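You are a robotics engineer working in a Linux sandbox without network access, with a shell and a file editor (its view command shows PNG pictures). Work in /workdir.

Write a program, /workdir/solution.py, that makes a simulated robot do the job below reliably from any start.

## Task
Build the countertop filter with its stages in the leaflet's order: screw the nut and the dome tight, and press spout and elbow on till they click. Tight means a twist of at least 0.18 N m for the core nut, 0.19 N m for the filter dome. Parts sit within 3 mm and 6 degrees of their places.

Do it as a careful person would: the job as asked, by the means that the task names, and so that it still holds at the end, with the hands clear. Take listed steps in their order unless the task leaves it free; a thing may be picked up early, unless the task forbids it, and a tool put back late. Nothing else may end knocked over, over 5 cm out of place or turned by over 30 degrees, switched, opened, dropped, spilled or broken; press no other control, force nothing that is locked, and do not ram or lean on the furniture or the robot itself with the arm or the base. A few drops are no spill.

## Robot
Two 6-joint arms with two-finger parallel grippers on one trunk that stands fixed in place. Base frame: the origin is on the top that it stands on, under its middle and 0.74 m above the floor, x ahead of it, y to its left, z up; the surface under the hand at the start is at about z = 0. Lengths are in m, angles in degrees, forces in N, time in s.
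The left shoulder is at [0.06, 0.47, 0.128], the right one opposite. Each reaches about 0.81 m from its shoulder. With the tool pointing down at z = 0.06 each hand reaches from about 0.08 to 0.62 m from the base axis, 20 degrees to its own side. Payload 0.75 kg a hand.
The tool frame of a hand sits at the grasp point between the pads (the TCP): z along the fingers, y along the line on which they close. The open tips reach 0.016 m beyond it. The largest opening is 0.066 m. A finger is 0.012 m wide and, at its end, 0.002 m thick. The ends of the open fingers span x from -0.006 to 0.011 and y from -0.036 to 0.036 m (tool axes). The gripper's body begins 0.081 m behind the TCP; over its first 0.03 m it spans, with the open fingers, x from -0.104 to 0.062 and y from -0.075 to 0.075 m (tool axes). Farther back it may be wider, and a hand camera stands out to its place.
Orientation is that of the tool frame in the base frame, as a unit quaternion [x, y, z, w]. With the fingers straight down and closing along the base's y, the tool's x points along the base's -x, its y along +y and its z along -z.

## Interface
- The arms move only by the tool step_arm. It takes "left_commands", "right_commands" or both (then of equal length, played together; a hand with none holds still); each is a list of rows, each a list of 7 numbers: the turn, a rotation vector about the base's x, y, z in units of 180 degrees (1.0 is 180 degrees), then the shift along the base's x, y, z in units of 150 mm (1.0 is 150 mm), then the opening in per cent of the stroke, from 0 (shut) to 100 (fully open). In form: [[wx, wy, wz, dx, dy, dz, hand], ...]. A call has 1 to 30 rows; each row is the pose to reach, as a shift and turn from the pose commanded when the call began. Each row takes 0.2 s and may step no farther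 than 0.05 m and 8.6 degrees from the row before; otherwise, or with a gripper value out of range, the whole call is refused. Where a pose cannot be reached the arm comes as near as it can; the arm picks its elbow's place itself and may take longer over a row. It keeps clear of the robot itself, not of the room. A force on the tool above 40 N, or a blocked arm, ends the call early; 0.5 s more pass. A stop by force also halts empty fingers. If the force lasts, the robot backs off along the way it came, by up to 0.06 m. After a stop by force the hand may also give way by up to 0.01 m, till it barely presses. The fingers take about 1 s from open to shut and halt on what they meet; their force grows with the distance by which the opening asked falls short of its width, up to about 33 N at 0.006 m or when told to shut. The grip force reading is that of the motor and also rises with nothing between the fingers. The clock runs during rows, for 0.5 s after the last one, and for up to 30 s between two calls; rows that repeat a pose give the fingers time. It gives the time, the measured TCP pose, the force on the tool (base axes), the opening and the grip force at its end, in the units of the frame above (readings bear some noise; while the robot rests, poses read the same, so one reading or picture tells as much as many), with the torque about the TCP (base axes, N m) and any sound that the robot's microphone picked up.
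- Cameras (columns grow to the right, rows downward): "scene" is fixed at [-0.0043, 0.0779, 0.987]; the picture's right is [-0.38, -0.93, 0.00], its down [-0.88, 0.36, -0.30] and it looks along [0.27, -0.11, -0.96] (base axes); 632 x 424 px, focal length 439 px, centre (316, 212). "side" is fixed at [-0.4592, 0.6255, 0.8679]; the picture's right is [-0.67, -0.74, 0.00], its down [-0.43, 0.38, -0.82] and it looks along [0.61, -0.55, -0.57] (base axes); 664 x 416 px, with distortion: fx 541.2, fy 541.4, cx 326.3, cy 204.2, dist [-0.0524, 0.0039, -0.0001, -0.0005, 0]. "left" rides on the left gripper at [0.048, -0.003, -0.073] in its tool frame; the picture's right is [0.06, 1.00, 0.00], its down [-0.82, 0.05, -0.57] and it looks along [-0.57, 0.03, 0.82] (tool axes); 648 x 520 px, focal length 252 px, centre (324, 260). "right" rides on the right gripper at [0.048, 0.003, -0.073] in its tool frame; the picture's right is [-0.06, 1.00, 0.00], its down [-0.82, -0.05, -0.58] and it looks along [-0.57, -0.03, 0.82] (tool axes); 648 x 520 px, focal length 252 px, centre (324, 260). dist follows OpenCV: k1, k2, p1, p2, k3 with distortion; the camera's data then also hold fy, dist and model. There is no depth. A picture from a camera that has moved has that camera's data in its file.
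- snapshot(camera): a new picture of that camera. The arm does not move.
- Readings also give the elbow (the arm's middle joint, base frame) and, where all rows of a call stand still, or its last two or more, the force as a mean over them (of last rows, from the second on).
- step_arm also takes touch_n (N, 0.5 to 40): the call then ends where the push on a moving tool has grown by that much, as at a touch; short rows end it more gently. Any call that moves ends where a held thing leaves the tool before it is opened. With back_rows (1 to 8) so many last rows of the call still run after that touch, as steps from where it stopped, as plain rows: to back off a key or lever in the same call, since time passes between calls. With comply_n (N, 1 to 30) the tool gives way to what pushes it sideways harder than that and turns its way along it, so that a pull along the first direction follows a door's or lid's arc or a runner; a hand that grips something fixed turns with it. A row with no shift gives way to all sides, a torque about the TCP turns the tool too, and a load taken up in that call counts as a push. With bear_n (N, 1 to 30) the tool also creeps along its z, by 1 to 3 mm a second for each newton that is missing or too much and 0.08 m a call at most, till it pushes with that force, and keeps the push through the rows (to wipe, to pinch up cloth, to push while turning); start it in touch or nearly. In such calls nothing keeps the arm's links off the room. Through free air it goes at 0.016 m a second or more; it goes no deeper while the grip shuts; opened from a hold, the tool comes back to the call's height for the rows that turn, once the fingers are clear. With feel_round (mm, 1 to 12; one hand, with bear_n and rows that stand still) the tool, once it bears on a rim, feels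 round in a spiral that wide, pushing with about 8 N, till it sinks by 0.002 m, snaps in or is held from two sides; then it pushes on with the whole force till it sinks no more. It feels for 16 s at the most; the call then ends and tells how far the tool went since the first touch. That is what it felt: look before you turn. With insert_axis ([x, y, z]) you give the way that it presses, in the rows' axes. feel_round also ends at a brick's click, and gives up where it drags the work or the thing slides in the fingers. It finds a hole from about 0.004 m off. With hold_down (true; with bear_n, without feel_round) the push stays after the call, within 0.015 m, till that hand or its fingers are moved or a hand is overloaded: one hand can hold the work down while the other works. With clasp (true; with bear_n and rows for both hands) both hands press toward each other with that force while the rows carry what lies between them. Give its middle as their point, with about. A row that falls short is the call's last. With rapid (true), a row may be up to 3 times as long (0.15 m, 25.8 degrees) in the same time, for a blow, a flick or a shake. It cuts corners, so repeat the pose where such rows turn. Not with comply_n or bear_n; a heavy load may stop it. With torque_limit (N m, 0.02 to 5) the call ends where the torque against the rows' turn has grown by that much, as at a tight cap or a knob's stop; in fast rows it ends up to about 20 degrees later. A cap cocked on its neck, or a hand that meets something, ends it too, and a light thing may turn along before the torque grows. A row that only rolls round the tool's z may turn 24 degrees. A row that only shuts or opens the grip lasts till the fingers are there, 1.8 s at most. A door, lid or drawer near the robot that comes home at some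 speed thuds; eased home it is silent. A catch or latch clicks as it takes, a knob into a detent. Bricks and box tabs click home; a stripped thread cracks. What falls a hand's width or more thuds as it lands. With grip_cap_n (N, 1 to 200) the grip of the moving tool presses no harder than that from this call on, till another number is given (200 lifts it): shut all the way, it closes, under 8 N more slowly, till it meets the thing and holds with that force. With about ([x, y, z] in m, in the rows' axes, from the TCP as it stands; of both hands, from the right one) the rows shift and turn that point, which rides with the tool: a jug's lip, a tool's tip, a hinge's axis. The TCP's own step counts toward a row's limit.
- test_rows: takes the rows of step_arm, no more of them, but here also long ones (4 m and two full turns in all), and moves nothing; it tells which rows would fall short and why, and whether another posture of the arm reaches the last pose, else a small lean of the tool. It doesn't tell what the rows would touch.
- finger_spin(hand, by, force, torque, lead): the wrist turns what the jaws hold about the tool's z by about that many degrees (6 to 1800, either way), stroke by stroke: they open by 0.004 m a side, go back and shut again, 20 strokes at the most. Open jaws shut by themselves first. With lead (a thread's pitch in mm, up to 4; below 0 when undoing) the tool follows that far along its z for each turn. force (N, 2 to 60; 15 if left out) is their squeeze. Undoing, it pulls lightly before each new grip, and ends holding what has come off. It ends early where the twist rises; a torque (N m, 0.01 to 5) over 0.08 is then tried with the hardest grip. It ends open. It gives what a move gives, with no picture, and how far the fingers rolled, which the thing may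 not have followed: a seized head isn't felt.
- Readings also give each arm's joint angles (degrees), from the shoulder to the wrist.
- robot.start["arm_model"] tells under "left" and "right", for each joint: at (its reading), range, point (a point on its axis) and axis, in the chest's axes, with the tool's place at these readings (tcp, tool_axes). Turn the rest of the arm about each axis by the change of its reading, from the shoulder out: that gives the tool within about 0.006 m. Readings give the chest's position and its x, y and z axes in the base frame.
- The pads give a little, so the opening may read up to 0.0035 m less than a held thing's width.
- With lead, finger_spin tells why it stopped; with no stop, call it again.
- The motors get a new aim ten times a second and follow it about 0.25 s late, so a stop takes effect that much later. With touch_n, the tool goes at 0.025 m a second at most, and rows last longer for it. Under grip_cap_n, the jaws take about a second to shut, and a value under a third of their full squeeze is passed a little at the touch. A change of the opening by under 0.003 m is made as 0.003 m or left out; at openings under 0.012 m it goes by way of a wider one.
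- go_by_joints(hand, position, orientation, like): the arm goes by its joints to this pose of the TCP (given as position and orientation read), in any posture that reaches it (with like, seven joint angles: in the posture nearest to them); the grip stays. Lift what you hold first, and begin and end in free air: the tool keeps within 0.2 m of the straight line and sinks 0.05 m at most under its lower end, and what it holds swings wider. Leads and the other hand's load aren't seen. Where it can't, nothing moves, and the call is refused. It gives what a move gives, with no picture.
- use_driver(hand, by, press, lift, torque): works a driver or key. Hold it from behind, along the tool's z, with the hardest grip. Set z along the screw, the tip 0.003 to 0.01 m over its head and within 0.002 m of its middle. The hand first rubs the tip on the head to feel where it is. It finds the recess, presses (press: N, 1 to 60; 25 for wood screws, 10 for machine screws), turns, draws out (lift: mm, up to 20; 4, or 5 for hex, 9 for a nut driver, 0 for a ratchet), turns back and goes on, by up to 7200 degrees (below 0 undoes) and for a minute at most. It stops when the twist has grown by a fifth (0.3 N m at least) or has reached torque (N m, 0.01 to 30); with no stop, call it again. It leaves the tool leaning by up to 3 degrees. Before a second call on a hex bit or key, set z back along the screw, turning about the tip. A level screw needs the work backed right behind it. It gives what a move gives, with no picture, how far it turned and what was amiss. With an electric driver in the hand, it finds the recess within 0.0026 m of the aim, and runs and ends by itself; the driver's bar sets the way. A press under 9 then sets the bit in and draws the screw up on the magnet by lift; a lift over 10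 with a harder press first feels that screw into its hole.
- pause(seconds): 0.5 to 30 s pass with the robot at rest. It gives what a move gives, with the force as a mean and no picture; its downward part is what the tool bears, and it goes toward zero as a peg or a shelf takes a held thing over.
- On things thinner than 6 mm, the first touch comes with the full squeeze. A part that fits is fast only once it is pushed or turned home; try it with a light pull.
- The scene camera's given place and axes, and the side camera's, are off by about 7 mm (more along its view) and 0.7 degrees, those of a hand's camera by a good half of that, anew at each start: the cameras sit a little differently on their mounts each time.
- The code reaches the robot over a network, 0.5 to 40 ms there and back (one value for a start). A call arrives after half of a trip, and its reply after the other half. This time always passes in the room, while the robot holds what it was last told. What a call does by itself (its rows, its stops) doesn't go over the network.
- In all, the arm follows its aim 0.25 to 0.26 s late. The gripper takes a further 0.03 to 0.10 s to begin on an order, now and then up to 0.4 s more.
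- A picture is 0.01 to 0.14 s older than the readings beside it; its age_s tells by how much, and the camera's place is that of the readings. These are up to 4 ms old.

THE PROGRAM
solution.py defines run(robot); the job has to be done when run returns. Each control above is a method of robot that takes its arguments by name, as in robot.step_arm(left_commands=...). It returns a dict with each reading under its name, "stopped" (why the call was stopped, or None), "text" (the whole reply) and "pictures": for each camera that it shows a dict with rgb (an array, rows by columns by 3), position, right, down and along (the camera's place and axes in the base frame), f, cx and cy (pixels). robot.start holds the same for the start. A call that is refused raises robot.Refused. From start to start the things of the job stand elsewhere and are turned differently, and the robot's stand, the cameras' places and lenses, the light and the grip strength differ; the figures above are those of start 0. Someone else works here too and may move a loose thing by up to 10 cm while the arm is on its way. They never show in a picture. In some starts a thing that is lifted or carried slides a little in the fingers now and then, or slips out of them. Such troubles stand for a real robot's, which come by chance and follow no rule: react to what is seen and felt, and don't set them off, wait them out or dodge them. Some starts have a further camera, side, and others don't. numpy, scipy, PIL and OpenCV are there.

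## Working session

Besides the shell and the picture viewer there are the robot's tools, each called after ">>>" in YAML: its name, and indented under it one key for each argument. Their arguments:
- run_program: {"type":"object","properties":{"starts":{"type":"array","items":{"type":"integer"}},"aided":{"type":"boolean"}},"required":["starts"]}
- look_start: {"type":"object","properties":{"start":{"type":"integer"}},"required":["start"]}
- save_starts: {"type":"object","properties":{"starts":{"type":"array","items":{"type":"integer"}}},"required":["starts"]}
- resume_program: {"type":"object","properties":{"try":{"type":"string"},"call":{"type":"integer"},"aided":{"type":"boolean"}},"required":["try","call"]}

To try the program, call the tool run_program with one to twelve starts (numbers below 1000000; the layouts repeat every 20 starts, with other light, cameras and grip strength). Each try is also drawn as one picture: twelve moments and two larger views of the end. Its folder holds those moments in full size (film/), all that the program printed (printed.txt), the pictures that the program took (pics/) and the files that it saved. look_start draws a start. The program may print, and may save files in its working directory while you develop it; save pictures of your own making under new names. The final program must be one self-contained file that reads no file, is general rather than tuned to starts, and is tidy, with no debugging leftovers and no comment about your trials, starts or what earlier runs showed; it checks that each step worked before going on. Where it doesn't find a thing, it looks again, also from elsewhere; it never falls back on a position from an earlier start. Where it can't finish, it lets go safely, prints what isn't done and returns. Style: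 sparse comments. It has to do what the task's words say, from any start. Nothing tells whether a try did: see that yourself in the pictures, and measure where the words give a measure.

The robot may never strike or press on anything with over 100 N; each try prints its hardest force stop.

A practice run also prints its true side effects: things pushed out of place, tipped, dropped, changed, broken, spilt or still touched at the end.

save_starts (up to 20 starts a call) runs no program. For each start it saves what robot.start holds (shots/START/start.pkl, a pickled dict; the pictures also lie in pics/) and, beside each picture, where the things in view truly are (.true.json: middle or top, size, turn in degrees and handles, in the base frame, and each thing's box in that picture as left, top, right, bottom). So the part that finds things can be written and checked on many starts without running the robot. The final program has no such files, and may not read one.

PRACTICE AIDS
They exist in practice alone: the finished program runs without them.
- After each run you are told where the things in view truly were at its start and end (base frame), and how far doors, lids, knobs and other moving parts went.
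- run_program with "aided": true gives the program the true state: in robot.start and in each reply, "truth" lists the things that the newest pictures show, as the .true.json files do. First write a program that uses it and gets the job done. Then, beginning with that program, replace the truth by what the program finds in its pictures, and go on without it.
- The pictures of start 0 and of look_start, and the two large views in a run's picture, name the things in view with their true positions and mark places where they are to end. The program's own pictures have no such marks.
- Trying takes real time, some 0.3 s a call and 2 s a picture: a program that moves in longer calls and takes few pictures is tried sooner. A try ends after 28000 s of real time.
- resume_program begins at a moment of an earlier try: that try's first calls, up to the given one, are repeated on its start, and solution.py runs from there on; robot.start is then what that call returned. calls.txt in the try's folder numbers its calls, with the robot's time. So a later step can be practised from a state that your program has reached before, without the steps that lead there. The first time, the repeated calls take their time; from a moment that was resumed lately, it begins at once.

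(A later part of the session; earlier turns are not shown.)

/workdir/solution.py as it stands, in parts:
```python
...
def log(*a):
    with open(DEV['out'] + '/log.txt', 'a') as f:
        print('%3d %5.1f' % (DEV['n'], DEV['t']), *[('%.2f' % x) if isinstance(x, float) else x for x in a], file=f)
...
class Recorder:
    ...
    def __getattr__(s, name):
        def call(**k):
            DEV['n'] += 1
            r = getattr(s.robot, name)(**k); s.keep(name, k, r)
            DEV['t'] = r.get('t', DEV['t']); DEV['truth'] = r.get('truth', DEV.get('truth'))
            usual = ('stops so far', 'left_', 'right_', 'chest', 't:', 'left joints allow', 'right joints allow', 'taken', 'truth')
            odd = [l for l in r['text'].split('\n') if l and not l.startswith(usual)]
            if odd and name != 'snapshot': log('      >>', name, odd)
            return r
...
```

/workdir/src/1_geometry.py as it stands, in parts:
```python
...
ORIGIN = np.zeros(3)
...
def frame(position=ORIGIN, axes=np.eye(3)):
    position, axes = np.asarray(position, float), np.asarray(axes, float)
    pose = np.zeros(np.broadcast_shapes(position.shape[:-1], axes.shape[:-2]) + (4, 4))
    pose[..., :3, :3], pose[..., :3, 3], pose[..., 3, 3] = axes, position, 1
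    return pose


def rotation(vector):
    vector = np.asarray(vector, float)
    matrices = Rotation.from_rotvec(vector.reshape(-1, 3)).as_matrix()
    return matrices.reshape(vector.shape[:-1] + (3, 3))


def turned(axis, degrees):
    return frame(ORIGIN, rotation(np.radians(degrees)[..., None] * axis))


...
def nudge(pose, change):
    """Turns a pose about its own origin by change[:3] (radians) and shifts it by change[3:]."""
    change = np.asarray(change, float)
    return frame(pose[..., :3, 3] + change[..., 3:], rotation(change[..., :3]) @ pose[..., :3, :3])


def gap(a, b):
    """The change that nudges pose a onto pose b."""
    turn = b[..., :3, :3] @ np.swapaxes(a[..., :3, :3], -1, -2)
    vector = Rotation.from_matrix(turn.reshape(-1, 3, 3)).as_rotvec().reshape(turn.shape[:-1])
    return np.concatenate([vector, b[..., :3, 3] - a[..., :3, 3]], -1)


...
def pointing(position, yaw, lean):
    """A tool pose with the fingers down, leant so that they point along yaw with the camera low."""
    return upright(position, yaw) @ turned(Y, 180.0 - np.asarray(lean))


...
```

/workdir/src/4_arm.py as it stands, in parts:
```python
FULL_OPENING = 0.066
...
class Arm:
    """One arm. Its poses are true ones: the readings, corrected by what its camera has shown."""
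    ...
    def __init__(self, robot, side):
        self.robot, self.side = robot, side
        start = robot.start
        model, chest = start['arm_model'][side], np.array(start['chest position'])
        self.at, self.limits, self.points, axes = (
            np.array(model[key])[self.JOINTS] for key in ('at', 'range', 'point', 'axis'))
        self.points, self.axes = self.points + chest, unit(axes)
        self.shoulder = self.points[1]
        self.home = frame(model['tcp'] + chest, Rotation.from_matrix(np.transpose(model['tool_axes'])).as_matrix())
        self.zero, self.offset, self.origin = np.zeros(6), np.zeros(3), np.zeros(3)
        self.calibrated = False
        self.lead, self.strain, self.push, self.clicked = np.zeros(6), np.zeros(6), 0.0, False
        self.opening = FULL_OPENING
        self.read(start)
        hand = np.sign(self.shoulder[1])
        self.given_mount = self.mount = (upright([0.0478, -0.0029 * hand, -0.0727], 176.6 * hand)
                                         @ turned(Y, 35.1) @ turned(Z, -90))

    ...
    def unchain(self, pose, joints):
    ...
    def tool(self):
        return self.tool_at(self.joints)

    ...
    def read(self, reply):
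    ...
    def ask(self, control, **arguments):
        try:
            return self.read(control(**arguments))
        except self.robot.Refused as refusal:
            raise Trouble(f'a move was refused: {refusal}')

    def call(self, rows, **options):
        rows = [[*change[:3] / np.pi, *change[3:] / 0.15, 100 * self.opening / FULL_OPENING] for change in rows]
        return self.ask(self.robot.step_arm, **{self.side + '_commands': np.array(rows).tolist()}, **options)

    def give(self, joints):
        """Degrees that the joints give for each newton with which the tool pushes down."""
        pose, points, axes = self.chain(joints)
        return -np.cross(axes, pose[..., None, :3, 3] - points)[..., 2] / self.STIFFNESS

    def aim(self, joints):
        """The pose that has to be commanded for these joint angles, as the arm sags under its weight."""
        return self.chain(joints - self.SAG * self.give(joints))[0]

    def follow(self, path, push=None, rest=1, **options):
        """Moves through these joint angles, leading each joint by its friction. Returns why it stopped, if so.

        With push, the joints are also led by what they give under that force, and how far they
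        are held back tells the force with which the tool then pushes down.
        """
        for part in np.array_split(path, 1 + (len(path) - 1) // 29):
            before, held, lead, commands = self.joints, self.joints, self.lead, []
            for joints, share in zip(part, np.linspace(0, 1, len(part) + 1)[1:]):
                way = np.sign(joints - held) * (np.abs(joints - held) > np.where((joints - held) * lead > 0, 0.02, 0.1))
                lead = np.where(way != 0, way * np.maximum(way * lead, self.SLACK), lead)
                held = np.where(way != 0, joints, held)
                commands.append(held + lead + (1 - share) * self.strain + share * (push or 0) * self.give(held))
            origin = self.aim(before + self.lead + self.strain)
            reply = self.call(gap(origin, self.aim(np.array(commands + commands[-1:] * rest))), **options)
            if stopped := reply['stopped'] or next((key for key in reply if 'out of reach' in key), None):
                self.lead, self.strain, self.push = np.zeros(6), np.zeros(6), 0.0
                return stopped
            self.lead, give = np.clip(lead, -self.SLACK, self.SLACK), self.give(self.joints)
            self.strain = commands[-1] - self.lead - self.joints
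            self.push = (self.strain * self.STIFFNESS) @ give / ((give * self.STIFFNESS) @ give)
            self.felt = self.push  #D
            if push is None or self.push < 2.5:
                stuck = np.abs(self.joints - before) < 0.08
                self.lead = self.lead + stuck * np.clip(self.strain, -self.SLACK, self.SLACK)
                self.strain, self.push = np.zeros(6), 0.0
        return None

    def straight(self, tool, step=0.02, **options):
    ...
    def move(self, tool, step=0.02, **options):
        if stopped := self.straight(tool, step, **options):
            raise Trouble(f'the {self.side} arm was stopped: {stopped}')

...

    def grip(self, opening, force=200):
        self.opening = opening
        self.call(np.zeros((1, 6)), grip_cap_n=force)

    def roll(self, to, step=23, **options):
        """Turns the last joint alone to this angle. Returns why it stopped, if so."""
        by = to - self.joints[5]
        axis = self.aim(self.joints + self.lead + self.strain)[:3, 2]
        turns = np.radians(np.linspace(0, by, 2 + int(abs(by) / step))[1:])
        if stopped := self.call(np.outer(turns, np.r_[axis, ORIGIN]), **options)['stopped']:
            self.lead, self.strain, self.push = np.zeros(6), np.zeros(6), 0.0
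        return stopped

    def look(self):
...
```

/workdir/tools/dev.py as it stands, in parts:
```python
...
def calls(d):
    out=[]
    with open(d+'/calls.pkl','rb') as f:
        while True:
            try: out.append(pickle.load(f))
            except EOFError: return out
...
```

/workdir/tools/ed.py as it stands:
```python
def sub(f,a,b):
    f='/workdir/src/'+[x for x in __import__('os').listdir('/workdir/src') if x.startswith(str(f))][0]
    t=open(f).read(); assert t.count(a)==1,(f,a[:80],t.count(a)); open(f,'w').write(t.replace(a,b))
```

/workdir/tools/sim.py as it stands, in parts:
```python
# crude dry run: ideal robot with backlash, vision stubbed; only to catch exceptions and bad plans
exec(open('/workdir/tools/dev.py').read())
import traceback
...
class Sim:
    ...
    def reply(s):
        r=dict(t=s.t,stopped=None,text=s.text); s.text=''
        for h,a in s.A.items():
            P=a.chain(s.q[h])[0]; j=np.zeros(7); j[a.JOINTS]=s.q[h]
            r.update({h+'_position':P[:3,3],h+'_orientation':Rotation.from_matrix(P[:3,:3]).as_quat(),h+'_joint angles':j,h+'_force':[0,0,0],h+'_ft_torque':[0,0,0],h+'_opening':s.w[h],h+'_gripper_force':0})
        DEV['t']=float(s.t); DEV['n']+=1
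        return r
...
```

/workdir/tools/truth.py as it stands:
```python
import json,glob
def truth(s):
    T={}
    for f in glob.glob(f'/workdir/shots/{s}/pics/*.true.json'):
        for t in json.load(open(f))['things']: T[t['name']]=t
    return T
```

```bash
cd /workdir; cat tools/build.py; cat > exp/r1.py <<'E'
def run(robot):
    a = Arm(robot, 'right'); S = {}
    def tell(tag):
        q = a.unchain(S['c'], a.joints)[0]
        log(tag, 1000 * a.reading[:3, 3], 'tilt', np.degrees(a.reading[:2, 2]), 'j', a.joints, 'c-j', q - a.joints, a.force, a.reply['right_ft_torque'])
    def rows(R, **k):
        a.call(R, **k); S['c'] = nudge(S['c'], R[-1])
    def roll(by, step=23, **k):
        rows(np.outer(np.radians(np.linspace(0, by, 2 + int(abs(by) / step))[1:]), np.r_[S['c'][:3, 2], ORIGIN]), **k)
    S['c'] = frame(a.reading[:3, 3], np.diag([-1., 1, -1])); tell('start')
    for by in (90, -90, -90, -90, 180):
        roll(by); tell('roll %d' % by)
    for place in ([0.37, -0.05, 0.27], [0.2, -0.1, 0.27]):
        P = pointing(place, 50, 0)
        r = a.ask(robot.go_by_joints, hand='right', position=list(place), orientation=Rotation.from_matrix(P[:3, :3]).as_quat().tolist())
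        S['c'] = P; tell('gone')
        roll(-165 - a.joints[5]); tell('roll')
        for by in (82, 82, 82, 82, -328, 328, -328):
            roll(by); tell('roll %d' % by)
        rows(np.outer([0.5, 1], [0, 0, 0, 0, 0, -0.02])); tell('down')
        for by in (328, -328):
            roll(by); tell('roll %d' % by)
        rows(np.outer([0.5, 1], [0, 0, 0, 0, 0, 0.02])); tell('up')
        for by in (328, -328):
            roll(by); tell('roll %d' % by)
        rows(np.outer([0.5, 1], [0, 0, 0, 0.01, 0.01, 0])); tell('aside')
        for by in (328, -328):
            roll(by); tell('roll %d' % by)
E
python3 tools/build.py exp/r1.py
```

```text
import sys,glob,re
final='final' in sys.argv; extra=[a for a in sys.argv[1:] if a.endswith('.py')]
files=sorted(glob.glob('/workdir/src/[1-9]_*.py'))
txt=''.join(open(f).read() for f in files)
if final:
    txt=''.join(l for l in txt.splitlines(True) if not l.rstrip().endswith('#D'))
else:
    txt+=open('/workdir/src/0_dev.txt').read()+''.join('\n\n'+open(f).read() for f in extra)
    txt+='''
_run = run
def run(robot):
    t0 = time.process_time()
    try: _run(Recorder(robot))
    finally:
        pickle.dump(DEV['trace'], open('trace.pkl', 'wb')); log('cpu', time.process_time() - t0)
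'''
open('/workdir/solution.py','w').write(txt); compile(txt,'solution.py','exec'); print(len(txt.splitlines()),'lines')
1374 lines
```

>>> run_program:
  starts: [16]

```text
start 16: the program crashed; ended at 8 s after 6 calls; force stops 0; side effects: none; picture: runs/026_start16/film.png
truly, at the start (base frame, m): filter base middle [0.375, -0.056, 0.082], turned 97.0 degrees; core seal middle [0.287, 0.183, 0.014], turned 90.0 degrees; sediment stage middle [0.338, 0.118, 0.014], turned 90.0 degrees; alloy stage middle [0.247, 0.247, 0.014], turned 90.0 degrees; carbon stage middle [0.407, 0.183, 0.014], turned 90.0 degrees; mineral stage middle [0.248, 0.117, 0.014], turned 90.0 degrees; stone stage middle [0.337, 0.248, 0.014], turned 90.0 degrees; pressure plate middle [0.23, -0.253, 0.016], turned 90.0 degrees; core nut middle [0.229, -0.318, 0.011], turned -90.0 degrees; filter dome middle [0.385, -0.269, 0.086], turned -90.0 degrees; spout middle [0.356, -0.379, 0.075], turned -90.0 degrees; inlet elbow middle [0.264, -0.384, 0.021], turned -90.0 degrees; stage tray middle [0.332, 0.183, 0.007], turned -90.0 degrees; dome tray middle [0.314, -0.318, 0.016], turned -90.0 degrees; countertop filter leaflet middle [0.59, 0.018, 0.133], turned -89.0 degrees; red tea towel middle [0.336, 0.425, 0.022], its own corners [[0.377, 0.407, 0.001], [0.431, 0.338, 0.044], [0.276, 0.401, 0.001], [0.337, 0.542, 0.001]], 21% lying open
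truly, at the end (base frame, m): filter base middle [0.375, -0.056, 0.082], turned 97.0 degrees; core seal middle [0.287, 0.183, 0.014], turned 90.0 degrees; sediment stage middle [0.338, 0.118, 0.014], turned 90.0 degrees; alloy stage middle [0.247, 0.247, 0.014], turned 90.0 degrees; carbon stage middle [0.407, 0.183, 0.014], turned 90.0 degrees; mineral stage middle [0.248, 0.117, 0.014], turned 90.0 degrees; stone stage middle [0.337, 0.248, 0.014], turned 90.0 degrees; pressure plate middle [0.23, -0.253, 0.016], turned 90.0 degrees; core nut middle [0.229, -0.318, 0.011], turned -90.0 degrees; filter dome middle [0.385, -0.269, 0.086], turned -90.0 degrees; spout middle [0.356, -0.379, 0.075], turned -90.0 degrees; inlet elbow middle [0.264, -0.384, 0.021], turned -90.0 degrees; stage tray middle [0.332, 0.183, 0.007], turned -90.0 degrees; dome tray middle [0.314, -0.318, 0.016], turned -90.0 degrees; countertop filter leaflet middle [0.59, 0.018, 0.133], turned -89.0 degrees; red tea towel middle [0.336, 0.425, 0.022], its own corners [[0.377, 0.407, 0.001], [0.431, 0.338, 0.044], [0.276, 0.401, 0.001], [0.337, 0.542, 0.001]], 21% lying open
Traceback (most recent call last):
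  File "solution.py", line 601, in ask
    return self.read(control(**arguments))
                     ~~~~~~~^^^^^^^^^^^^^
  File "solution.py", line 1311, in call
    r = getattr(s.robot, name)(**k); s.keep(name, k, r)
Refused: it found no way there; nothing moved

During handling of the above exception, another exception occurred:

Traceback (most recent call last):
  File "solution.py", line 1372, in run
    try: _run(Recorder(robot))
         ~~~~^^^^^^^^^^^^^^^^^
  File "solution.py", line 1354, in run
    r = a.ask(robot.go_by_joints, hand='right', position=list(place), orientation=Rotation.from_matrix(P[:3, :3]).as_quat().tolist())
  File "solution.py", line 603, in ask
    raise Trouble(f'a move was refused: {refusal}')
<run_path>.Trouble: a move was refused: it found no way there; nothing moved
```

```bash
cd /workdir; cat runs/026_start16/log.txt
```

```text
  0   0.0 start [ 320.8 -148.1  267. ] tilt [-0.69 -0.8 ] j [ 51.    12.65  66.     0.06 102.43  50.62] c-j [ 0.01 -0.82  1.15 -0.03 -1.39  0.35] [ 0.4 -0.1  0.5] [0.01, 0.01, -0.01]
  1   1.5 roll 90 [ 320.9 -149.5  267. ] tilt [-0.72 -1.22] j [ 50.99  12.68  65.97  -0.19 102.72 139.93] c-j [ 0.03 -0.86  1.2   0.21 -1.75  1.05] [-3.3 -5.2 -3.5] [0.14, 0.01, 0.1]
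  2   2.8 roll -90 [ 320.9 -148.5  266.9] tilt [-0.69 -0.91] j [ 50.98  12.66  66.01  -0.01 102.5   51.28] c-j [ 0.03 -0.83  1.15  0.04 -1.46 -0.31] [-2.4 -1.1 -1.5] [0.02, 0.0, -0.06]
  3   4.1 roll -90 [ 319.9 -148.8  267. ] tilt [-0.97 -0.97] j [ 50.98  12.66  65.99   0.12 102.75 -38.88] c-j [ 0.03 -0.81  1.14 -0.15 -1.69 -0.16] [-1.8 -3.2 -2.7] [-0.09, 0.0, -0.09]
  4   5.4 roll -90 [ 320.2 -149.3  267.2] tilt [-0.92 -1.14] j [  50.99   12.7    65.9    -0.04  102.84 -128.84] c-j [ 0.04 -0.86  1.24  0.01 -1.85 -0.19] [-2.4 -2.8 -1.6] [-0.1, 0.06, -0.08]
  5   7.8 roll 180 [ 321.4 -147.8  267.2] tilt [-0.57 -0.69] j [ 50.97  12.67  65.93   0.04 102.32  50.01] c-j [ 0.04 -0.84  1.22 -0.   -1.28  0.96] [1.3 1.3 1.1] [0.01, -0.12, 0.08]
  6   7.8 cpu 0.11
```

```bash
cd /workdir; cat > exp/r1.py <<'E'
def run(robot):
    a = Arm(robot, 'right'); S = {}
    def tell(tag):
        q = a.unchain(S['c'], a.joints)[0]
        log(tag, 1000 * a.reading[:3, 3], 'tilt', np.degrees(a.reading[:2, 2]), 'j', a.joints, 'c-j', q - a.joints, a.force, a.reply['right_ft_torque'])
    def rows(R, **k):
        r = a.call(R, **k); S['c'] = nudge(S['c'], R[-1]); return r['stopped']
    def roll(by, step=23, **k):
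        return rows(np.outer(np.radians(np.linspace(0, by, 2 + int(abs(by) / step))[1:]), np.r_[S['c'][:3, 2], ORIGIN]), **k)
    S['c'] = frame(a.reading[:3, 3], np.diag([-1., 1, -1])); tell('start')
    for place in ([0.33, -0.15, 0.2], [0.37, -0.1, 0.18]):
        P = pointing(place, 50, 0)
        try:
            r = a.ask(robot.go_by_joints, hand='right', position=list(place), orientation=Rotation.from_matrix(P[:3, :3]).as_quat().tolist())
        except Trouble as t:
            log(t); continue
        S['c'] = P; tell('gone')
        roll(-165 - a.joints[5]); tell('roll')
        for by in (82, 82, 82, 82, -328):
            roll(by); tell('roll %d' % by)
        rows(np.outer([0.5, 1], [0, 0, 0, 0, 0, -0.02])); tell('down')
        for by in (164, 164, -328):
            roll(by); tell('roll %d' % by)
        rows(np.outer([0.5, 1], [0, 0, 0, 0, 0, 0.02])); tell('up')
        for by in (164, 164, -328):
            roll(by); tell('roll %d' % by)
        c = S['c']
        st = roll(100, torque_limit=0.02); S['c'] = c @ turned(Z, a.joints[5] - a.unchain(c, a.joints)[0][5]); tell('limit %s' % st)
        for by in (180, -180):
            roll(by); tell('roll %d' % by)
        st = rows(np.outer(np.linspace(0.1, 1, 10), [0, 0, 0, 0, 0.03, 0]), touch_n=0.5); tell('touch %s' % st)
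        for by in (180, -180):
            roll(by); tell('roll %d' % by)
E
python3 tools/build.py exp/r1.py
```

```text
1379 lines
```

>>> run_program:
  starts: [16]

```text
start 16: the program ran to its end; ended at 84 s after 42 calls; force stops 0; side effects: none; picture: runs/027_start16/film.png
truly, at the start (base frame, m): filter base middle [0.375, -0.056, 0.082], turned 97.0 degrees; core seal middle [0.287, 0.183, 0.014], turned 90.0 degrees; sediment stage middle [0.338, 0.118, 0.014], turned 90.0 degrees; alloy stage middle [0.247, 0.247, 0.014], turned 90.0 degrees; carbon stage middle [0.407, 0.183, 0.014], turned 90.0 degrees; mineral stage middle [0.248, 0.117, 0.014], turned 90.0 degrees; stone stage middle [0.337, 0.248, 0.014], turned 90.0 degrees; pressure plate middle [0.23, -0.253, 0.016], turned 90.0 degrees; core nut middle [0.229, -0.318, 0.011], turned -90.0 degrees; filter dome middle [0.385, -0.269, 0.086], turned -90.0 degrees; spout middle [0.356, -0.379, 0.075], turned -90.0 degrees; inlet elbow middle [0.264, -0.384, 0.021], turned -90.0 degrees; stage tray middle [0.332, 0.183, 0.007], turned -90.0 degrees; dome tray middle [0.314, -0.318, 0.016], turned -90.0 degrees; countertop filter leaflet middle [0.59, 0.018, 0.133], turned -89.0 degrees; red tea towel middle [0.336, 0.425, 0.022], its own corners [[0.377, 0.407, 0.001], [0.431, 0.338, 0.044], [0.276, 0.401, 0.001], [0.337, 0.542, 0.001]], 21% lying open
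truly, at the end (base frame, m): filter base middle [0.375, -0.056, 0.082], turned 97.0 degrees; core seal middle [0.287, 0.183, 0.014], turned 90.0 degrees; sediment stage middle [0.338, 0.118, 0.014], turned 90.0 degrees; alloy stage middle [0.247, 0.247, 0.014], turned 90.0 degrees; carbon stage middle [0.407, 0.183, 0.014], turned 90.0 degrees; mineral stage middle [0.248, 0.117, 0.014], turned 90.0 degrees; stone stage middle [0.337, 0.248, 0.014], turned 90.0 degrees; pressure plate middle [0.23, -0.253, 0.016], turned 90.0 degrees; core nut middle [0.229, -0.318, 0.011], turned -90.0 degrees; filter dome middle [0.385, -0.269, 0.086], turned -90.0 degrees; spout middle [0.356, -0.379, 0.075], turned -90.0 degrees; inlet elbow middle [0.264, -0.384, 0.021], turned -90.0 degrees; stage tray middle [0.332, 0.183, 0.007], turned -90.0 degrees; countertop filter leaflet middle [0.59, 0.018, 0.133], turned -89.0 degrees; dome tray middle [0.314, -0.318, 0.016], turned -90.0 degrees; red tea towel middle [0.336, 0.425, 0.022], its own corners [[0.377, 0.407, 0.001], [0.431, 0.338, 0.044], [0.276, 0.401, 0.001], [0.337, 0.542, 0.001]], 21% lying open
```

```bash
cd /workdir; cat runs/027_start16/log.txt
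```

```text
  0   0.0 start [ 320.8 -148.1  267. ] tilt [-0.69 -0.8 ] j [ 51.    12.65  66.     0.06 102.43  50.62] c-j [ 0.01 -0.82  1.15 -0.03 -1.39  0.35] [ 0.4 -0.1  0.5] [0.01, 0.01, -0.01]
  1   1.5 gone [ 328.6 -148.   192.1] tilt [-0.85 -0.9 ] j [50.15 12.7  80.31  0.07 88.26  0.41] c-j [-0.29 -1.06 -0.03 -0.08 -0.14 -0.59] [3.7 5.3 2.9] [-0.05, 0.1, -0.1]
  2   3.7 roll [ 329.7 -149.1  191.6] tilt [-0.74 -1.07] j [  50.05   12.72   80.39   -0.13   88.15 -164.8 ] c-j [-0.17 -1.08 -0.09  0.12 -0.12 -0.77] [2.  4.6 1.7] [0.12, -0.05, -0.1]
  3   5.0 roll 82 [ 329.4 -149.2  191.5] tilt [-0.85 -1.13] j [ 50.05  12.76  80.35  -0.12  88.31 -84.31] c-j [-0.17 -1.11 -0.08  0.08 -0.23  0.73] [3.4 2.6 0.6] [0.03, 0.04, 0.1]
  4   6.3 roll 82 [ 329.3 -149.3  191.5] tilt [-0.88 -1.07] j [50.01 12.71 80.42 -0.02 88.3  -2.5 ] c-j [-0.14 -1.06 -0.15  0.02 -0.18  0.91] [3.1 3.5 2.4] [-0.06, 0.02, 0.1]
  5   7.6 roll 82 [ 329.5 -148.7  191.4] tilt [-0.74 -0.99] j [50.07 12.7  80.45 -0.03 88.09 79.68] c-j [-0.2  -1.07 -0.15  0.07 -0.01  0.73] [2.6 3.8 1.8] [0.03, -0.12, 0.1]
  6   9.1 roll 82 [ 329.7 -148.6  191.3] tilt [-0.66 -0.86] j [ 50.06  12.64  80.55  -0.03  87.85 162.02] c-j [-0.18 -1.01 -0.25  0.04  0.17  0.4 ] [2.9 3.4 0.4] [0.01, -0.05, 0.12]
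  7  12.6 roll -328 [ 329.6 -149.6  191.2] tilt [-0.71 -1.18] j [  50.06   12.68   80.52   -0.23   88.12 -164.53] c-j [-0.18 -1.04 -0.23  0.21 -0.09 -1.04] [2.7 1.5 0. ] [0.02, 0.04, -0.11]
  8  13.5 down [ 329.4 -150.   174.1] tilt [-0.56 -0.9 ] j [  50.02   12.66   83.82   -0.16   84.52 -165.18] c-j [-0.13 -0.76 -0.07  0.15 -0.22 -0.39] [3.4 4.9 3.6] [-0.14, 0.03, -0.11]
  9  15.6 roll 164 [ 329.5 -149.5  173.2] tilt [-0.57 -0.66] j [49.96 12.66 83.99  0.01 84.26 -2.3 ] c-j [-0.09 -0.75 -0.26 -0.01  0.13  0.71] [3.1 3.1 2.1] [-0.07, -0.03, 0.1]
 10  17.7 roll 164 [ 329.2 -149.3  173. ] tilt [-0.63 -0.7 ] j [ 50.01  12.69  83.99   0.04  84.22 161.56] c-j [-0.13 -0.79 -0.23 -0.03  0.08  0.86] [2.5 3.9 2.8] [-0.14, -0.01, 0.1]
 11  21.2 roll -328 [ 329.2 -149.7  172.2] tilt [-0.74 -0.71] j [  49.94   12.7    84.13    0.09   84.14 -164.92] c-j [-0.06 -0.8  -0.37 -0.11  0.16 -0.65] [1.4 2.  0.6] [0.01, -0.04, -0.09]
 12  22.2 up [ 327.9 -151.5  185.7] tilt [-1.22 -1.47] j [  49.98   12.62   81.67   -0.03   87.57 -165.34] c-j [-0.09 -0.98 -1.38  0.01  0.45 -0.23] [-2.  -2.5 -3.5] [0.03, -0.06, -0.08]
 13  24.4 roll 164 [ 328.3 -151.2  189.6] tilt [-1.09 -1.42] j [49.98 12.59 80.95 -0.08 88.29 -1.77] c-j [-0.11 -0.95 -0.68  0.08 -0.17  0.18] [-1.3 -1.7 -2.1] [-0.09, 0.03, 0.1]
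 14  26.5 roll 164 [ 328.9 -149.9  189.6] tilt [-1.01 -0.96] j [ 49.93  12.57  80.98   0.17  87.79 161.64] c-j [-0.05 -0.94 -0.68 -0.15  0.23  0.79] [ 1.7  2.7 -0.1] [0.04, 0.04, 0.07]
 15  30.1 roll -328 [ 329.1 -150.2  189.7] tilt [-0.99 -1.03] j [  49.92   12.58   80.94    0.08   87.86 -165.16] c-j [-0.03 -0.95 -0.65 -0.09  0.17 -0.41] [1.7 2.2 0.8] [0.05, 0.0, -0.08]
 16  32.9 limit None [ 328.7 -151.8  190. ] tilt [-1.01 -1.4 ] j [ 49.92  12.5   81.    -0.17  88.23 -66.21] c-j [-0.04 -0.85 -0.74  0.13 -0.13 -0.01] [-4.9 -4.9 -2.8] [0.0, -0.12, 0.11]
 17  35.0 roll 180 [ 329.1 -150.8  190.2] tilt [-0.98 -1.14] j [ 49.89  12.53  80.92   0.06  88.03 113.85] c-j [-0.02 -0.9  -0.62 -0.02  0.01 -0.07] [ 1.4  1.3 -0.8] [-0.09, 0.01, 0.09]
 18  37.3 roll -180 [ 328.9 -150.4  190.4] tilt [-1.09 -1.07] j [ 49.89  12.6   80.78   0.1   88.15 -65.33] c-j [-0.01 -0.95 -0.52 -0.14 -0.06 -0.89] [-1.5 -1.1 -0.9] [0.07, -0.05, -0.09]
 19  38.0       >> step_arm ["stopped in row 1 (right hand): the force on the tool changed by as much as was asked; the commanded pose now lies on the row's line, as far along as the tool got"]
 19  38.0 touch stopped in row 1 (right hand): the force on the tool changed by as much as was asked; the commanded pose now lies on the row's line, as far along as the tool got [ 329.3 -151.1  190.4] tilt [-0.96 -1.29] j [ 49.9   12.6   80.78  -0.14  88.23 -65.31] c-j [ 2.48  3.85 -7.41  0.1   1.96  1.59] [0.7 2.1 0.9] [-0.03, 0.12, -0.01]
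 20  40.1 roll 180 [ 329.3 -150.8  190.6] tilt [-0.98 -1.14] j [ 49.87  12.55  80.82   0.06  88.12 113.73] c-j [ 2.51  3.88 -7.4  -0.02  2.02  2.55] [-2.8 -3.7 -2.6] [0.1, -0.02, 0.1]
 21  42.2 roll -180 [ 329.8 -150.7  190.6] tilt [-0.84 -1.1 ] j [ 49.87  12.57  80.79  -0.11  88.04 -64.77] c-j [ 2.52  3.89 -7.42  0.06  2.15  1.06] [-0.6 -1.3 -2. ] [0.12, -0.02, -0.05]
 22  43.8 gone [ 369.5 -103.9  170.2] tilt [-0.95 -1.21] j [49.83 25.94 64.41 -0.05 91.22 -0.38] c-j [ 0.23 -0.46 -1.14  0.05  0.07  0.39] [ -7.1 -10.3  -3.6] [-0.02, -0.03, 0.1]
 23  45.9 roll [ 370.5 -103.5  170.5] tilt [-0.8  -1.32] j [  49.87   26.14   64.04   -0.26   91.3  -164.01] c-j [ 0.21 -0.68 -0.74  0.24 -0.11 -0.58] [-7.7 -8.7 -3.6] [0.09, -0.04, -0.12]
 24  47.2 roll 82 [ 370.4 -102.6  170.7] tilt [-0.86 -1.13] j [ 49.87  26.22  63.87  -0.11  91.33 -83.41] c-j [ 0.21 -0.73 -0.6   0.07 -0.08  0.81] [-4.  -4.5 -1. ] [-0.01, 0.07, 0.09]
 25  48.5 roll 82 [ 370.6 -102.7  170.7] tilt [-0.84 -1.16] j [49.85 26.24 63.84 -0.11 91.4  -1.13] c-j [ 0.22 -0.76 -0.56  0.11 -0.11  0.52] [-5.3 -4.8 -1.9] [0.04, -0.04, 0.06]
 26  49.9 roll 82 [ 370.5 -101.   170.4] tilt [-0.8  -0.73] j [49.89 26.21 63.93  0.18 90.94 80.69] c-j [ 0.18 -0.76 -0.62 -0.14  0.3   0.71] [-0.5 -1.3  0.1] [0.03, -0.13, 0.07]
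 27  51.2 roll 82 [ 370.4 -101.8  170.4] tilt [-0.83 -0.83] j [ 49.86  26.13  64.07   0.11  90.92 162.49] c-j [ 0.22 -0.67 -0.75 -0.1   0.26  0.91] [-2.7 -4.5 -1.5] [0.01, -0.11, 0.1]
 28  54.7 roll -328 [ 370.6 -101.8  170.6] tilt [-0.68 -0.92] j [  49.92   26.15   64.     -0.09   90.95 -163.85] c-j [ 0.16 -0.69 -0.7   0.08  0.24 -0.74] [-2.6 -3.3 -1.1] [0.07, -0.04, -0.05]
 29  55.6 down [ 371.1 -101.6  153.9] tilt [-0.46 -0.86] j [  49.94   26.22   67.07   -0.22   87.61 -164.18] c-j [ 0.14 -0.7  -0.04  0.2  -0.21 -0.41] [2.5 2.5 3.7] [-0.07, 0.06, -0.09]
 30  57.7 roll 164 [368.  -99.2 151.7] tilt [-0.78 -0.76] j [50.26 26.33 67.31  0.11 87.48 -1.39] c-j [-0.2  -0.8  -0.3  -0.11  0.02  0.78] [-0.1 -0.7  1.3] [-0.03, -0.05, 0.09]
 31  59.9 roll 164 [367.7 -99.7 152.1] tilt [-0.85 -0.99] j [ 50.3   26.35  67.2    0.04  87.7  162.42] c-j [-0.22 -0.84 -0.16 -0.03 -0.31  0.98] [-3.1 -3.  -0.4] [-0.07, -0.02, 0.03]
 32  63.4 roll -328 [ 371.6 -102.1  151.9] tilt [-0.46 -0.86] j [  49.86   26.23   67.43   -0.21   87.24 -163.65] c-j [ 0.22 -0.72 -0.4   0.2   0.16 -0.94] [2.1 1.3 1.7] [-0.07, 0.07, -0.09]
 33  64.3 up [ 370.3 -103.6  166.6] tilt [-0.98 -1.5 ] j [  49.87   26.3    64.52   -0.23   90.91 -164.26] c-j [ 0.21 -0.84 -1.22  0.22  0.28 -0.33] [-4.4 -6.1 -4.4] [0.01, -0.1, -0.07]
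 34  66.4 roll 164 [ 369.8 -103.   170.6] tilt [-1.05 -1.26] j [49.86 26.23 63.86 -0.02 91.58 -1.27] c-j [ 0.21 -0.76 -0.59  0.01 -0.29  0.66] [-4.8 -7.6 -2.3] [0.1, 0.0, 0.08]
 35  68.5 roll 164 [ 370.3 -102.2  170.6] tilt [-0.89 -1.14] j [ 49.9   26.27  63.8   -0.04  91.33 162.69] c-j [ 0.17 -0.82 -0.48  0.05 -0.14  0.71] [-4.  -6.2 -0.6] [0.02, 0.05, 0.1]
 36  72.1 roll -328 [ 370.6 -101.8  170.5] tilt [-0.87 -1.1 ] j [  49.9    26.36   63.68   -0.06   91.32 -163.64] c-j [ 0.17 -0.9  -0.38  0.05 -0.12 -0.95] [0.2 0.3 0.6] [-0.09, 0.03, -0.07]
 37  74.8 limit None [ 369.5 -102.8  170.6] tilt [-1.12 -1.33] j [ 49.9   26.31  63.74  -0.04  91.7  -65.15] c-j [ 0.17 -0.82 -0.48  0.   -0.43 -0.01] [-6.9 -7.9 -3.9] [0.01, -0.13, 0.08]
 38  76.9 roll 180 [ 370.5 -101.7  170.1] tilt [-0.83 -1.1 ] j [ 49.92  26.33  63.8   -0.03  91.23 114.55] c-j [ 0.15 -0.88 -0.48  0.07 -0.02  0.29] [-1.7 -1.8 -0.1] [0.05, 0.08, 0.1]
 39  79.0 roll -180 [ 370.3 -101.6  170. ] tilt [-0.85 -1.09] j [ 49.94  26.35  63.78  -0.1   91.26 -63.93] c-j [ 0.13 -0.87 -0.52  0.05  0.01 -1.23] [-1.4 -2.5 -0.8] [0.11, -0.03, -0.1]
 40  79.7       >> step_arm ["stopped in row 1 (right hand): the force on the tool changed by as much as was asked; the commanded pose now lies on the row's line, as far along as the tool got"]
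 40  79.7 touch stopped in row 1 (right hand): the force on the tool changed by as much as was asked; the commanded pose now lies on the row's line, as far along as the tool got [ 370.2 -101.8  170. ] tilt [-0.94 -1.03] j [ 49.89  26.31  63.84   0.01  91.25 -64.49] c-j [  2.36   5.14 -10.44  -0.05   3.91   1.51] [1.3 1.5 0.9] [-0.04, 0.01, -0.12]
 41  82.0 roll 180 [ 370.6 -101.6  169.8] tilt [-0.74 -1.16] j [ 49.97  26.35  63.82  -0.14  91.17 115.01] c-j [  2.28   5.06 -10.35   0.18   3.92   2.02] [2.3 2.1 1.5] [0.04, -0.03, 0.13]
 42  84.2 roll -180 [ 369.9 -102.4  169.2] tilt [-0.97 -1.28] j [ 49.93  26.34  63.96  -0.12  91.32 -63.79] c-j [  2.32   5.12 -10.56   0.08   3.84   0.81] [0.3 0.3 0.3] [-0.08, 0.03, -0.09]
 42  84.2 cpu 0.27
```

```bash
cd /workdir; cat > v/t.py <<'E'
exec(open('/workdir/tools/dev.py').read())
import re,collections
C=collections.Counter()
for d in sorted(glob.glob('runs/*')):
    if not os.path.exists(d+'/calls.pkl'): continue
    for name,k,r in calls(d):
        for l in r.get('text','').split('\n'):
            if l and not l.startswith(('stops so far', 'left_', 'right_', 'chest', 't:', 'left joints allow', 'right joints allow', 'taken', 'truth')):
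                C[name+': '+re.sub(r'-?[\d.]+','#',l)[:330]]+=1
for k,v in C.most_common(): print(v,k)
E
python3 v/t.py
```

```text
5 step_arm: stopped in row # (left hand): the held thing left the tool; the commanded pose is now the measured one
5 step_arm: left hand out of reach, approached as far as the arm can: row # (row #: the arm would meet the robot's body; short by # m and # degrees)
5 finger_spin: fingers rolled: #
5 finger_spin: strokes: #
4 step_arm: heard: thud
4 finger_spin: stopped: the arm has no room for the strokes
3 step_arm: stopped in row # (left hand): the force on the tool passed its limit at # N (the readings are from after the stop); the commanded pose is now the measured one
2 step_arm: stopped in row # (right hand): the force on the tool changed by as much as was asked; the commanded pose now lies on the row's line, as far along as the tool got
1 step_arm: right hand out of reach, approached as far as the arm can: row # (row #: the arm would meet the robot's body; short by # m and # degrees)
1 step_arm: the left tool went since the first touch: [#, #, #]
1 step_arm: the right upper arm leant on something, up to # N
1 step_arm: hardest press of base, trunk or arm so far: # N
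1 step_arm: stopped in row # (right hand): the arm was blocked (upper arm on something outside); the commanded pose is now the measured one
1 finger_spin: stopped: the force on the tool changed by as much as was asked; the commanded pose is now the measured one
```

```bash
cd /workdir; cat > v/e.py <<'E'
exec(open('/workdir/tools/ed.py').read())
sub(4,"""        self.opening = FULL_OPENING
        self.read(start)""","""        self.opening, self.axis = FULL_OPENING, -Z
        self.read(start)""")
sub(4,"""        rows = [[*change[:3] / np.pi, *change[3:] / 0.15, 100 * self.opening / FULL_OPENING] for change in rows]
        return self.ask(self.robot.step_arm, **{self.side + '_commands': np.array(rows).tolist()}, **options)
""","""        commands = np.c_[rows[:, :3] / np.pi, rows[:, 3:] / 0.15, np.full(len(rows), 100 * self.opening / FULL_OPENING)]
        reply = self.ask(self.robot.step_arm, **{self.side + '_commands': commands.tolist()}, **options)
        self.axis = rotation(rows[-1, :3]) @ self.axis
        if 'now the measured one' in reply['text']:
            self.axis, self.lead, self.strain, self.push = self.reading[:3, 2], self.SAG * self.give(self.joints), np.zeros(6), 0.0
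        return reply
""")
sub(4,"""                self.lead, self.strain, self.push = np.zeros(6), np.zeros(6), 0.0
                return stopped
            self.lead, give""","""                self.strain, self.push = np.zeros(6), 0.0
                return stopped
            self.lead, give""")
sub(4,"""    def grip(self, opening, force=200):
        self.opening = opening
        self.call(np.zeros((1, 6)), grip_cap_n=force)
""","""    def relax(self):
        \"\"\"Takes the lead off the joints, so that they don't creep on while the hand rolls.\"\"\"
        change = gap(self.aim(self.joints + self.lead + self.strain), self.aim(self.joints))
        self.lead, self.strain, self.push = np.zeros(6), np.zeros(6), 0.0
        self.stay(np.outer([0.5, 1], change))

    def stay(self, rows, **options):
        \"\"\"Plays rows in which only the hand is meant to move. Returns why they stopped, if so.\"\"\"
        before = self.joints
        stopped = self.call(rows, **options)['stopped']
        if not stopped:
            self.lead = self.lead + (before - self.joints) * [1, 1, 1, 0, 0, 0]
        return stopped

    def grip(self, opening, force=200):
        self.opening = opening
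        self.stay(np.zeros((1, 6)), grip_cap_n=force)
""")
sub(4,"""        axis = self.aim(self.joints + self.lead + self.strain)[:3, 2]
        turns = np.radians(np.linspace(0, by, 2 + int(abs(by) / step))[1:])
        if stopped := self.call(np.outer(turns, np.r_[axis, ORIGIN]), **options)['stopped']:
            self.lead, self.strain, self.push = np.zeros(6), np.zeros(6), 0.0
        return stopped
""","""        turns = np.radians(np.linspace(0, by, 2 + int(abs(by) / step))[1:])
        return self.stay(np.outer(turns, np.r_[self.axis, ORIGIN]), **options)
""")
E
python3 v/e.py
cat >> src/0_dev.txt <<'E'
def layout(robot):
    p = np.array(robot.start['left_position'] + robot.start['right_position'])
    T = robot.start['truth']; T = T.get('things', T) if isinstance(T, dict) else T
    b = next(t for t in T if t['name'] == 'filter base')
    import json
    def base(s):
        J = json.load(open('/workdir/shots/%d/pics/000_scene.true.json' % s)); J = J.get('things', J) if isinstance(J, dict) else J
        return next(t for t in J if t['name'] == 'filter base')['centre']
    return int(np.argmin([np.linalg.norm(np.subtract(base(s), b['centre'])) for s in range(20)]))
def tell(arm, tag):
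    log(tag, 1000 * arm.tool[:3, 3], 'tilt', np.degrees(arm.tool[:2, 2]), 'j5 %.1f' % arm.joints[5], arm.force, arm.reply[arm.side + '_ft_torque'], 'w %.1f' % (1000 * arm.width), 'push %.1f' % arm.push)
E
ls shots/0 shots/0/pics; cat tools/truth.py; python3 - <<'E'
exec(open('/workdir/tools/truth.py').read())
import json
for s in range(20):
    T=truth(s); print(s,T['filter base']['centre'],T['filter base']['yaw'],'dome',T['filter dome']['centre'][:2],'spout',T['spout']['centre'][:2],T['spout']['yaw'],'elbow',T['inlet elbow']['centre'][:2],T['inlet elbow']['yaw'])
print(T['filter dome'],T['spout'])
E
```

```text
shots/0:
pics
start.pkl

shots/0/pics:
000_left.json
000_left.png
000_left.true.json
000_right.json
000_right.png
000_right.true.json
000_scene.json
000_scene.png
000_scene.true.json
000_side.json
000_side.png
000_side.true.json
import json,glob
def truth(s):
    T={}
    for f in glob.glob(f'/workdir/shots/{s}/pics/*.true.json'):
        for t in json.load(open(f))['things']: T[t['name']]=t
    return T
0 [0.24, -0.061, 0.082] 132.0 dome [0.371, -0.251] spout [0.349, -0.362] -87.0 elbow [0.258, -0.373] -87.0
1 [0.337, -0.115, 0.082] -154.0 dome [0.385, -0.3] spout [0.368, -0.413] -84.0 elbow [0.277, -0.427] -85.0
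2 [0.182, -0.033, 0.082] -22.0 dome [0.35, -0.205] spout [0.322, -0.315] -90.0 elbow [0.23, -0.321] -90.0
3 [0.214, 0.047, 0.082] -37.0 dome [0.336, -0.161] spout [0.306, -0.271] -91.0 elbow [0.214, -0.275] -91.0
4 [0.355, -0.042, 0.082] 96.0 dome [0.388, -0.273] spout [0.347, -0.379] -97.0 elbow [0.255, -0.374] -97.0
5 [0.255, -0.07, 0.082] 84.0 dome [0.389, -0.254] spout [0.371, -0.366] -85.0 elbow [0.28, -0.38] -85.0
6 [0.306, -0.059, 0.082] -97.0 dome [0.385, -0.243] spout [0.366, -0.355] -86.0 elbow [0.274, -0.367] -86.0
7 [0.221, -0.039, 0.082] -111.0 dome [0.375, -0.266] spout [0.348, -0.377] -89.0 elbow [0.256, -0.383] -89.0
8 [0.226, -0.062, 0.082] 5.0 dome [0.386, -0.261] spout [0.353, -0.369] -92.0 elbow [0.261, -0.371] -93.0
9 [0.3, -0.057, 0.082] 130.0 dome [0.399, -0.259] spout [0.373, -0.37] -89.0 elbow [0.281, -0.377] -89.0
10 [0.366, -0.062, 0.082] 30.0 dome [0.391, -0.271] spout [0.36, -0.381] -91.0 elbow [0.268, -0.384] -92.0
11 [0.312, -0.046, 0.082] 148.0 dome [0.369, -0.24] spout [0.351, -0.352] -85.0 elbow [0.26, -0.366] -85.0
12 [0.256, -0.006, 0.082] -46.0 dome [0.387, -0.214] spout [0.358, -0.324] -90.0 elbow [0.266, -0.329] -90.0
13 [0.358, -0.057, 0.082] 40.0 dome [0.396, -0.246] spout [0.373, -0.357] -87.0 elbow [0.281, -0.366] -88.0
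14 [0.243, -0.05, 0.082] 59.0 dome [0.386, -0.265] spout [0.359, -0.376] -89.0 elbow [0.267, -0.382] -89.0
15 [0.291, -0.082, 0.082] 159.0 dome [0.37, -0.257] spout [0.342, -0.368] -90.0 elbow [0.25, -0.373] -90.0
16 [0.375, -0.056, 0.082] 97.0 dome [0.385, -0.269] spout [0.356, -0.379] -90.0 elbow [0.264, -0.384] -90.0
17 [0.339, -0.041, 0.082] 165.0 dome [0.4, -0.255] spout [0.372, -0.365] -90.0 elbow [0.28, -0.371] -90.0
18 [0.3, -0.054, 0.082] -54.0 dome [0.395, -0.261] spout [0.361, -0.37] -93.0 elbow [0.269, -0.37] -93.0
19 [0.307, -0.066, 0.082] -154.0 dome [0.388, -0.264] spout [0.358, -0.374] -91.0 elbow [0.266, -0.378] -91.0
{'name': 'filter dome', 'centre': [0.388, -0.264, 0.086], 'size': [0.059, 0.059, 0.163], 'yaw': -91.0, 'tilt': 0, 'foot_top_z': [0.004, 0.167], 'box': [0, 171, 18, 210]} {'name': 'spout', 'centre': [0.358, -0.374, 0.075], 'size': [0.02, 0.071, 0.144], 'yaw': -91.0, 'tilt': 2, 'foot_top_z': [0.002, 0.149]}
```

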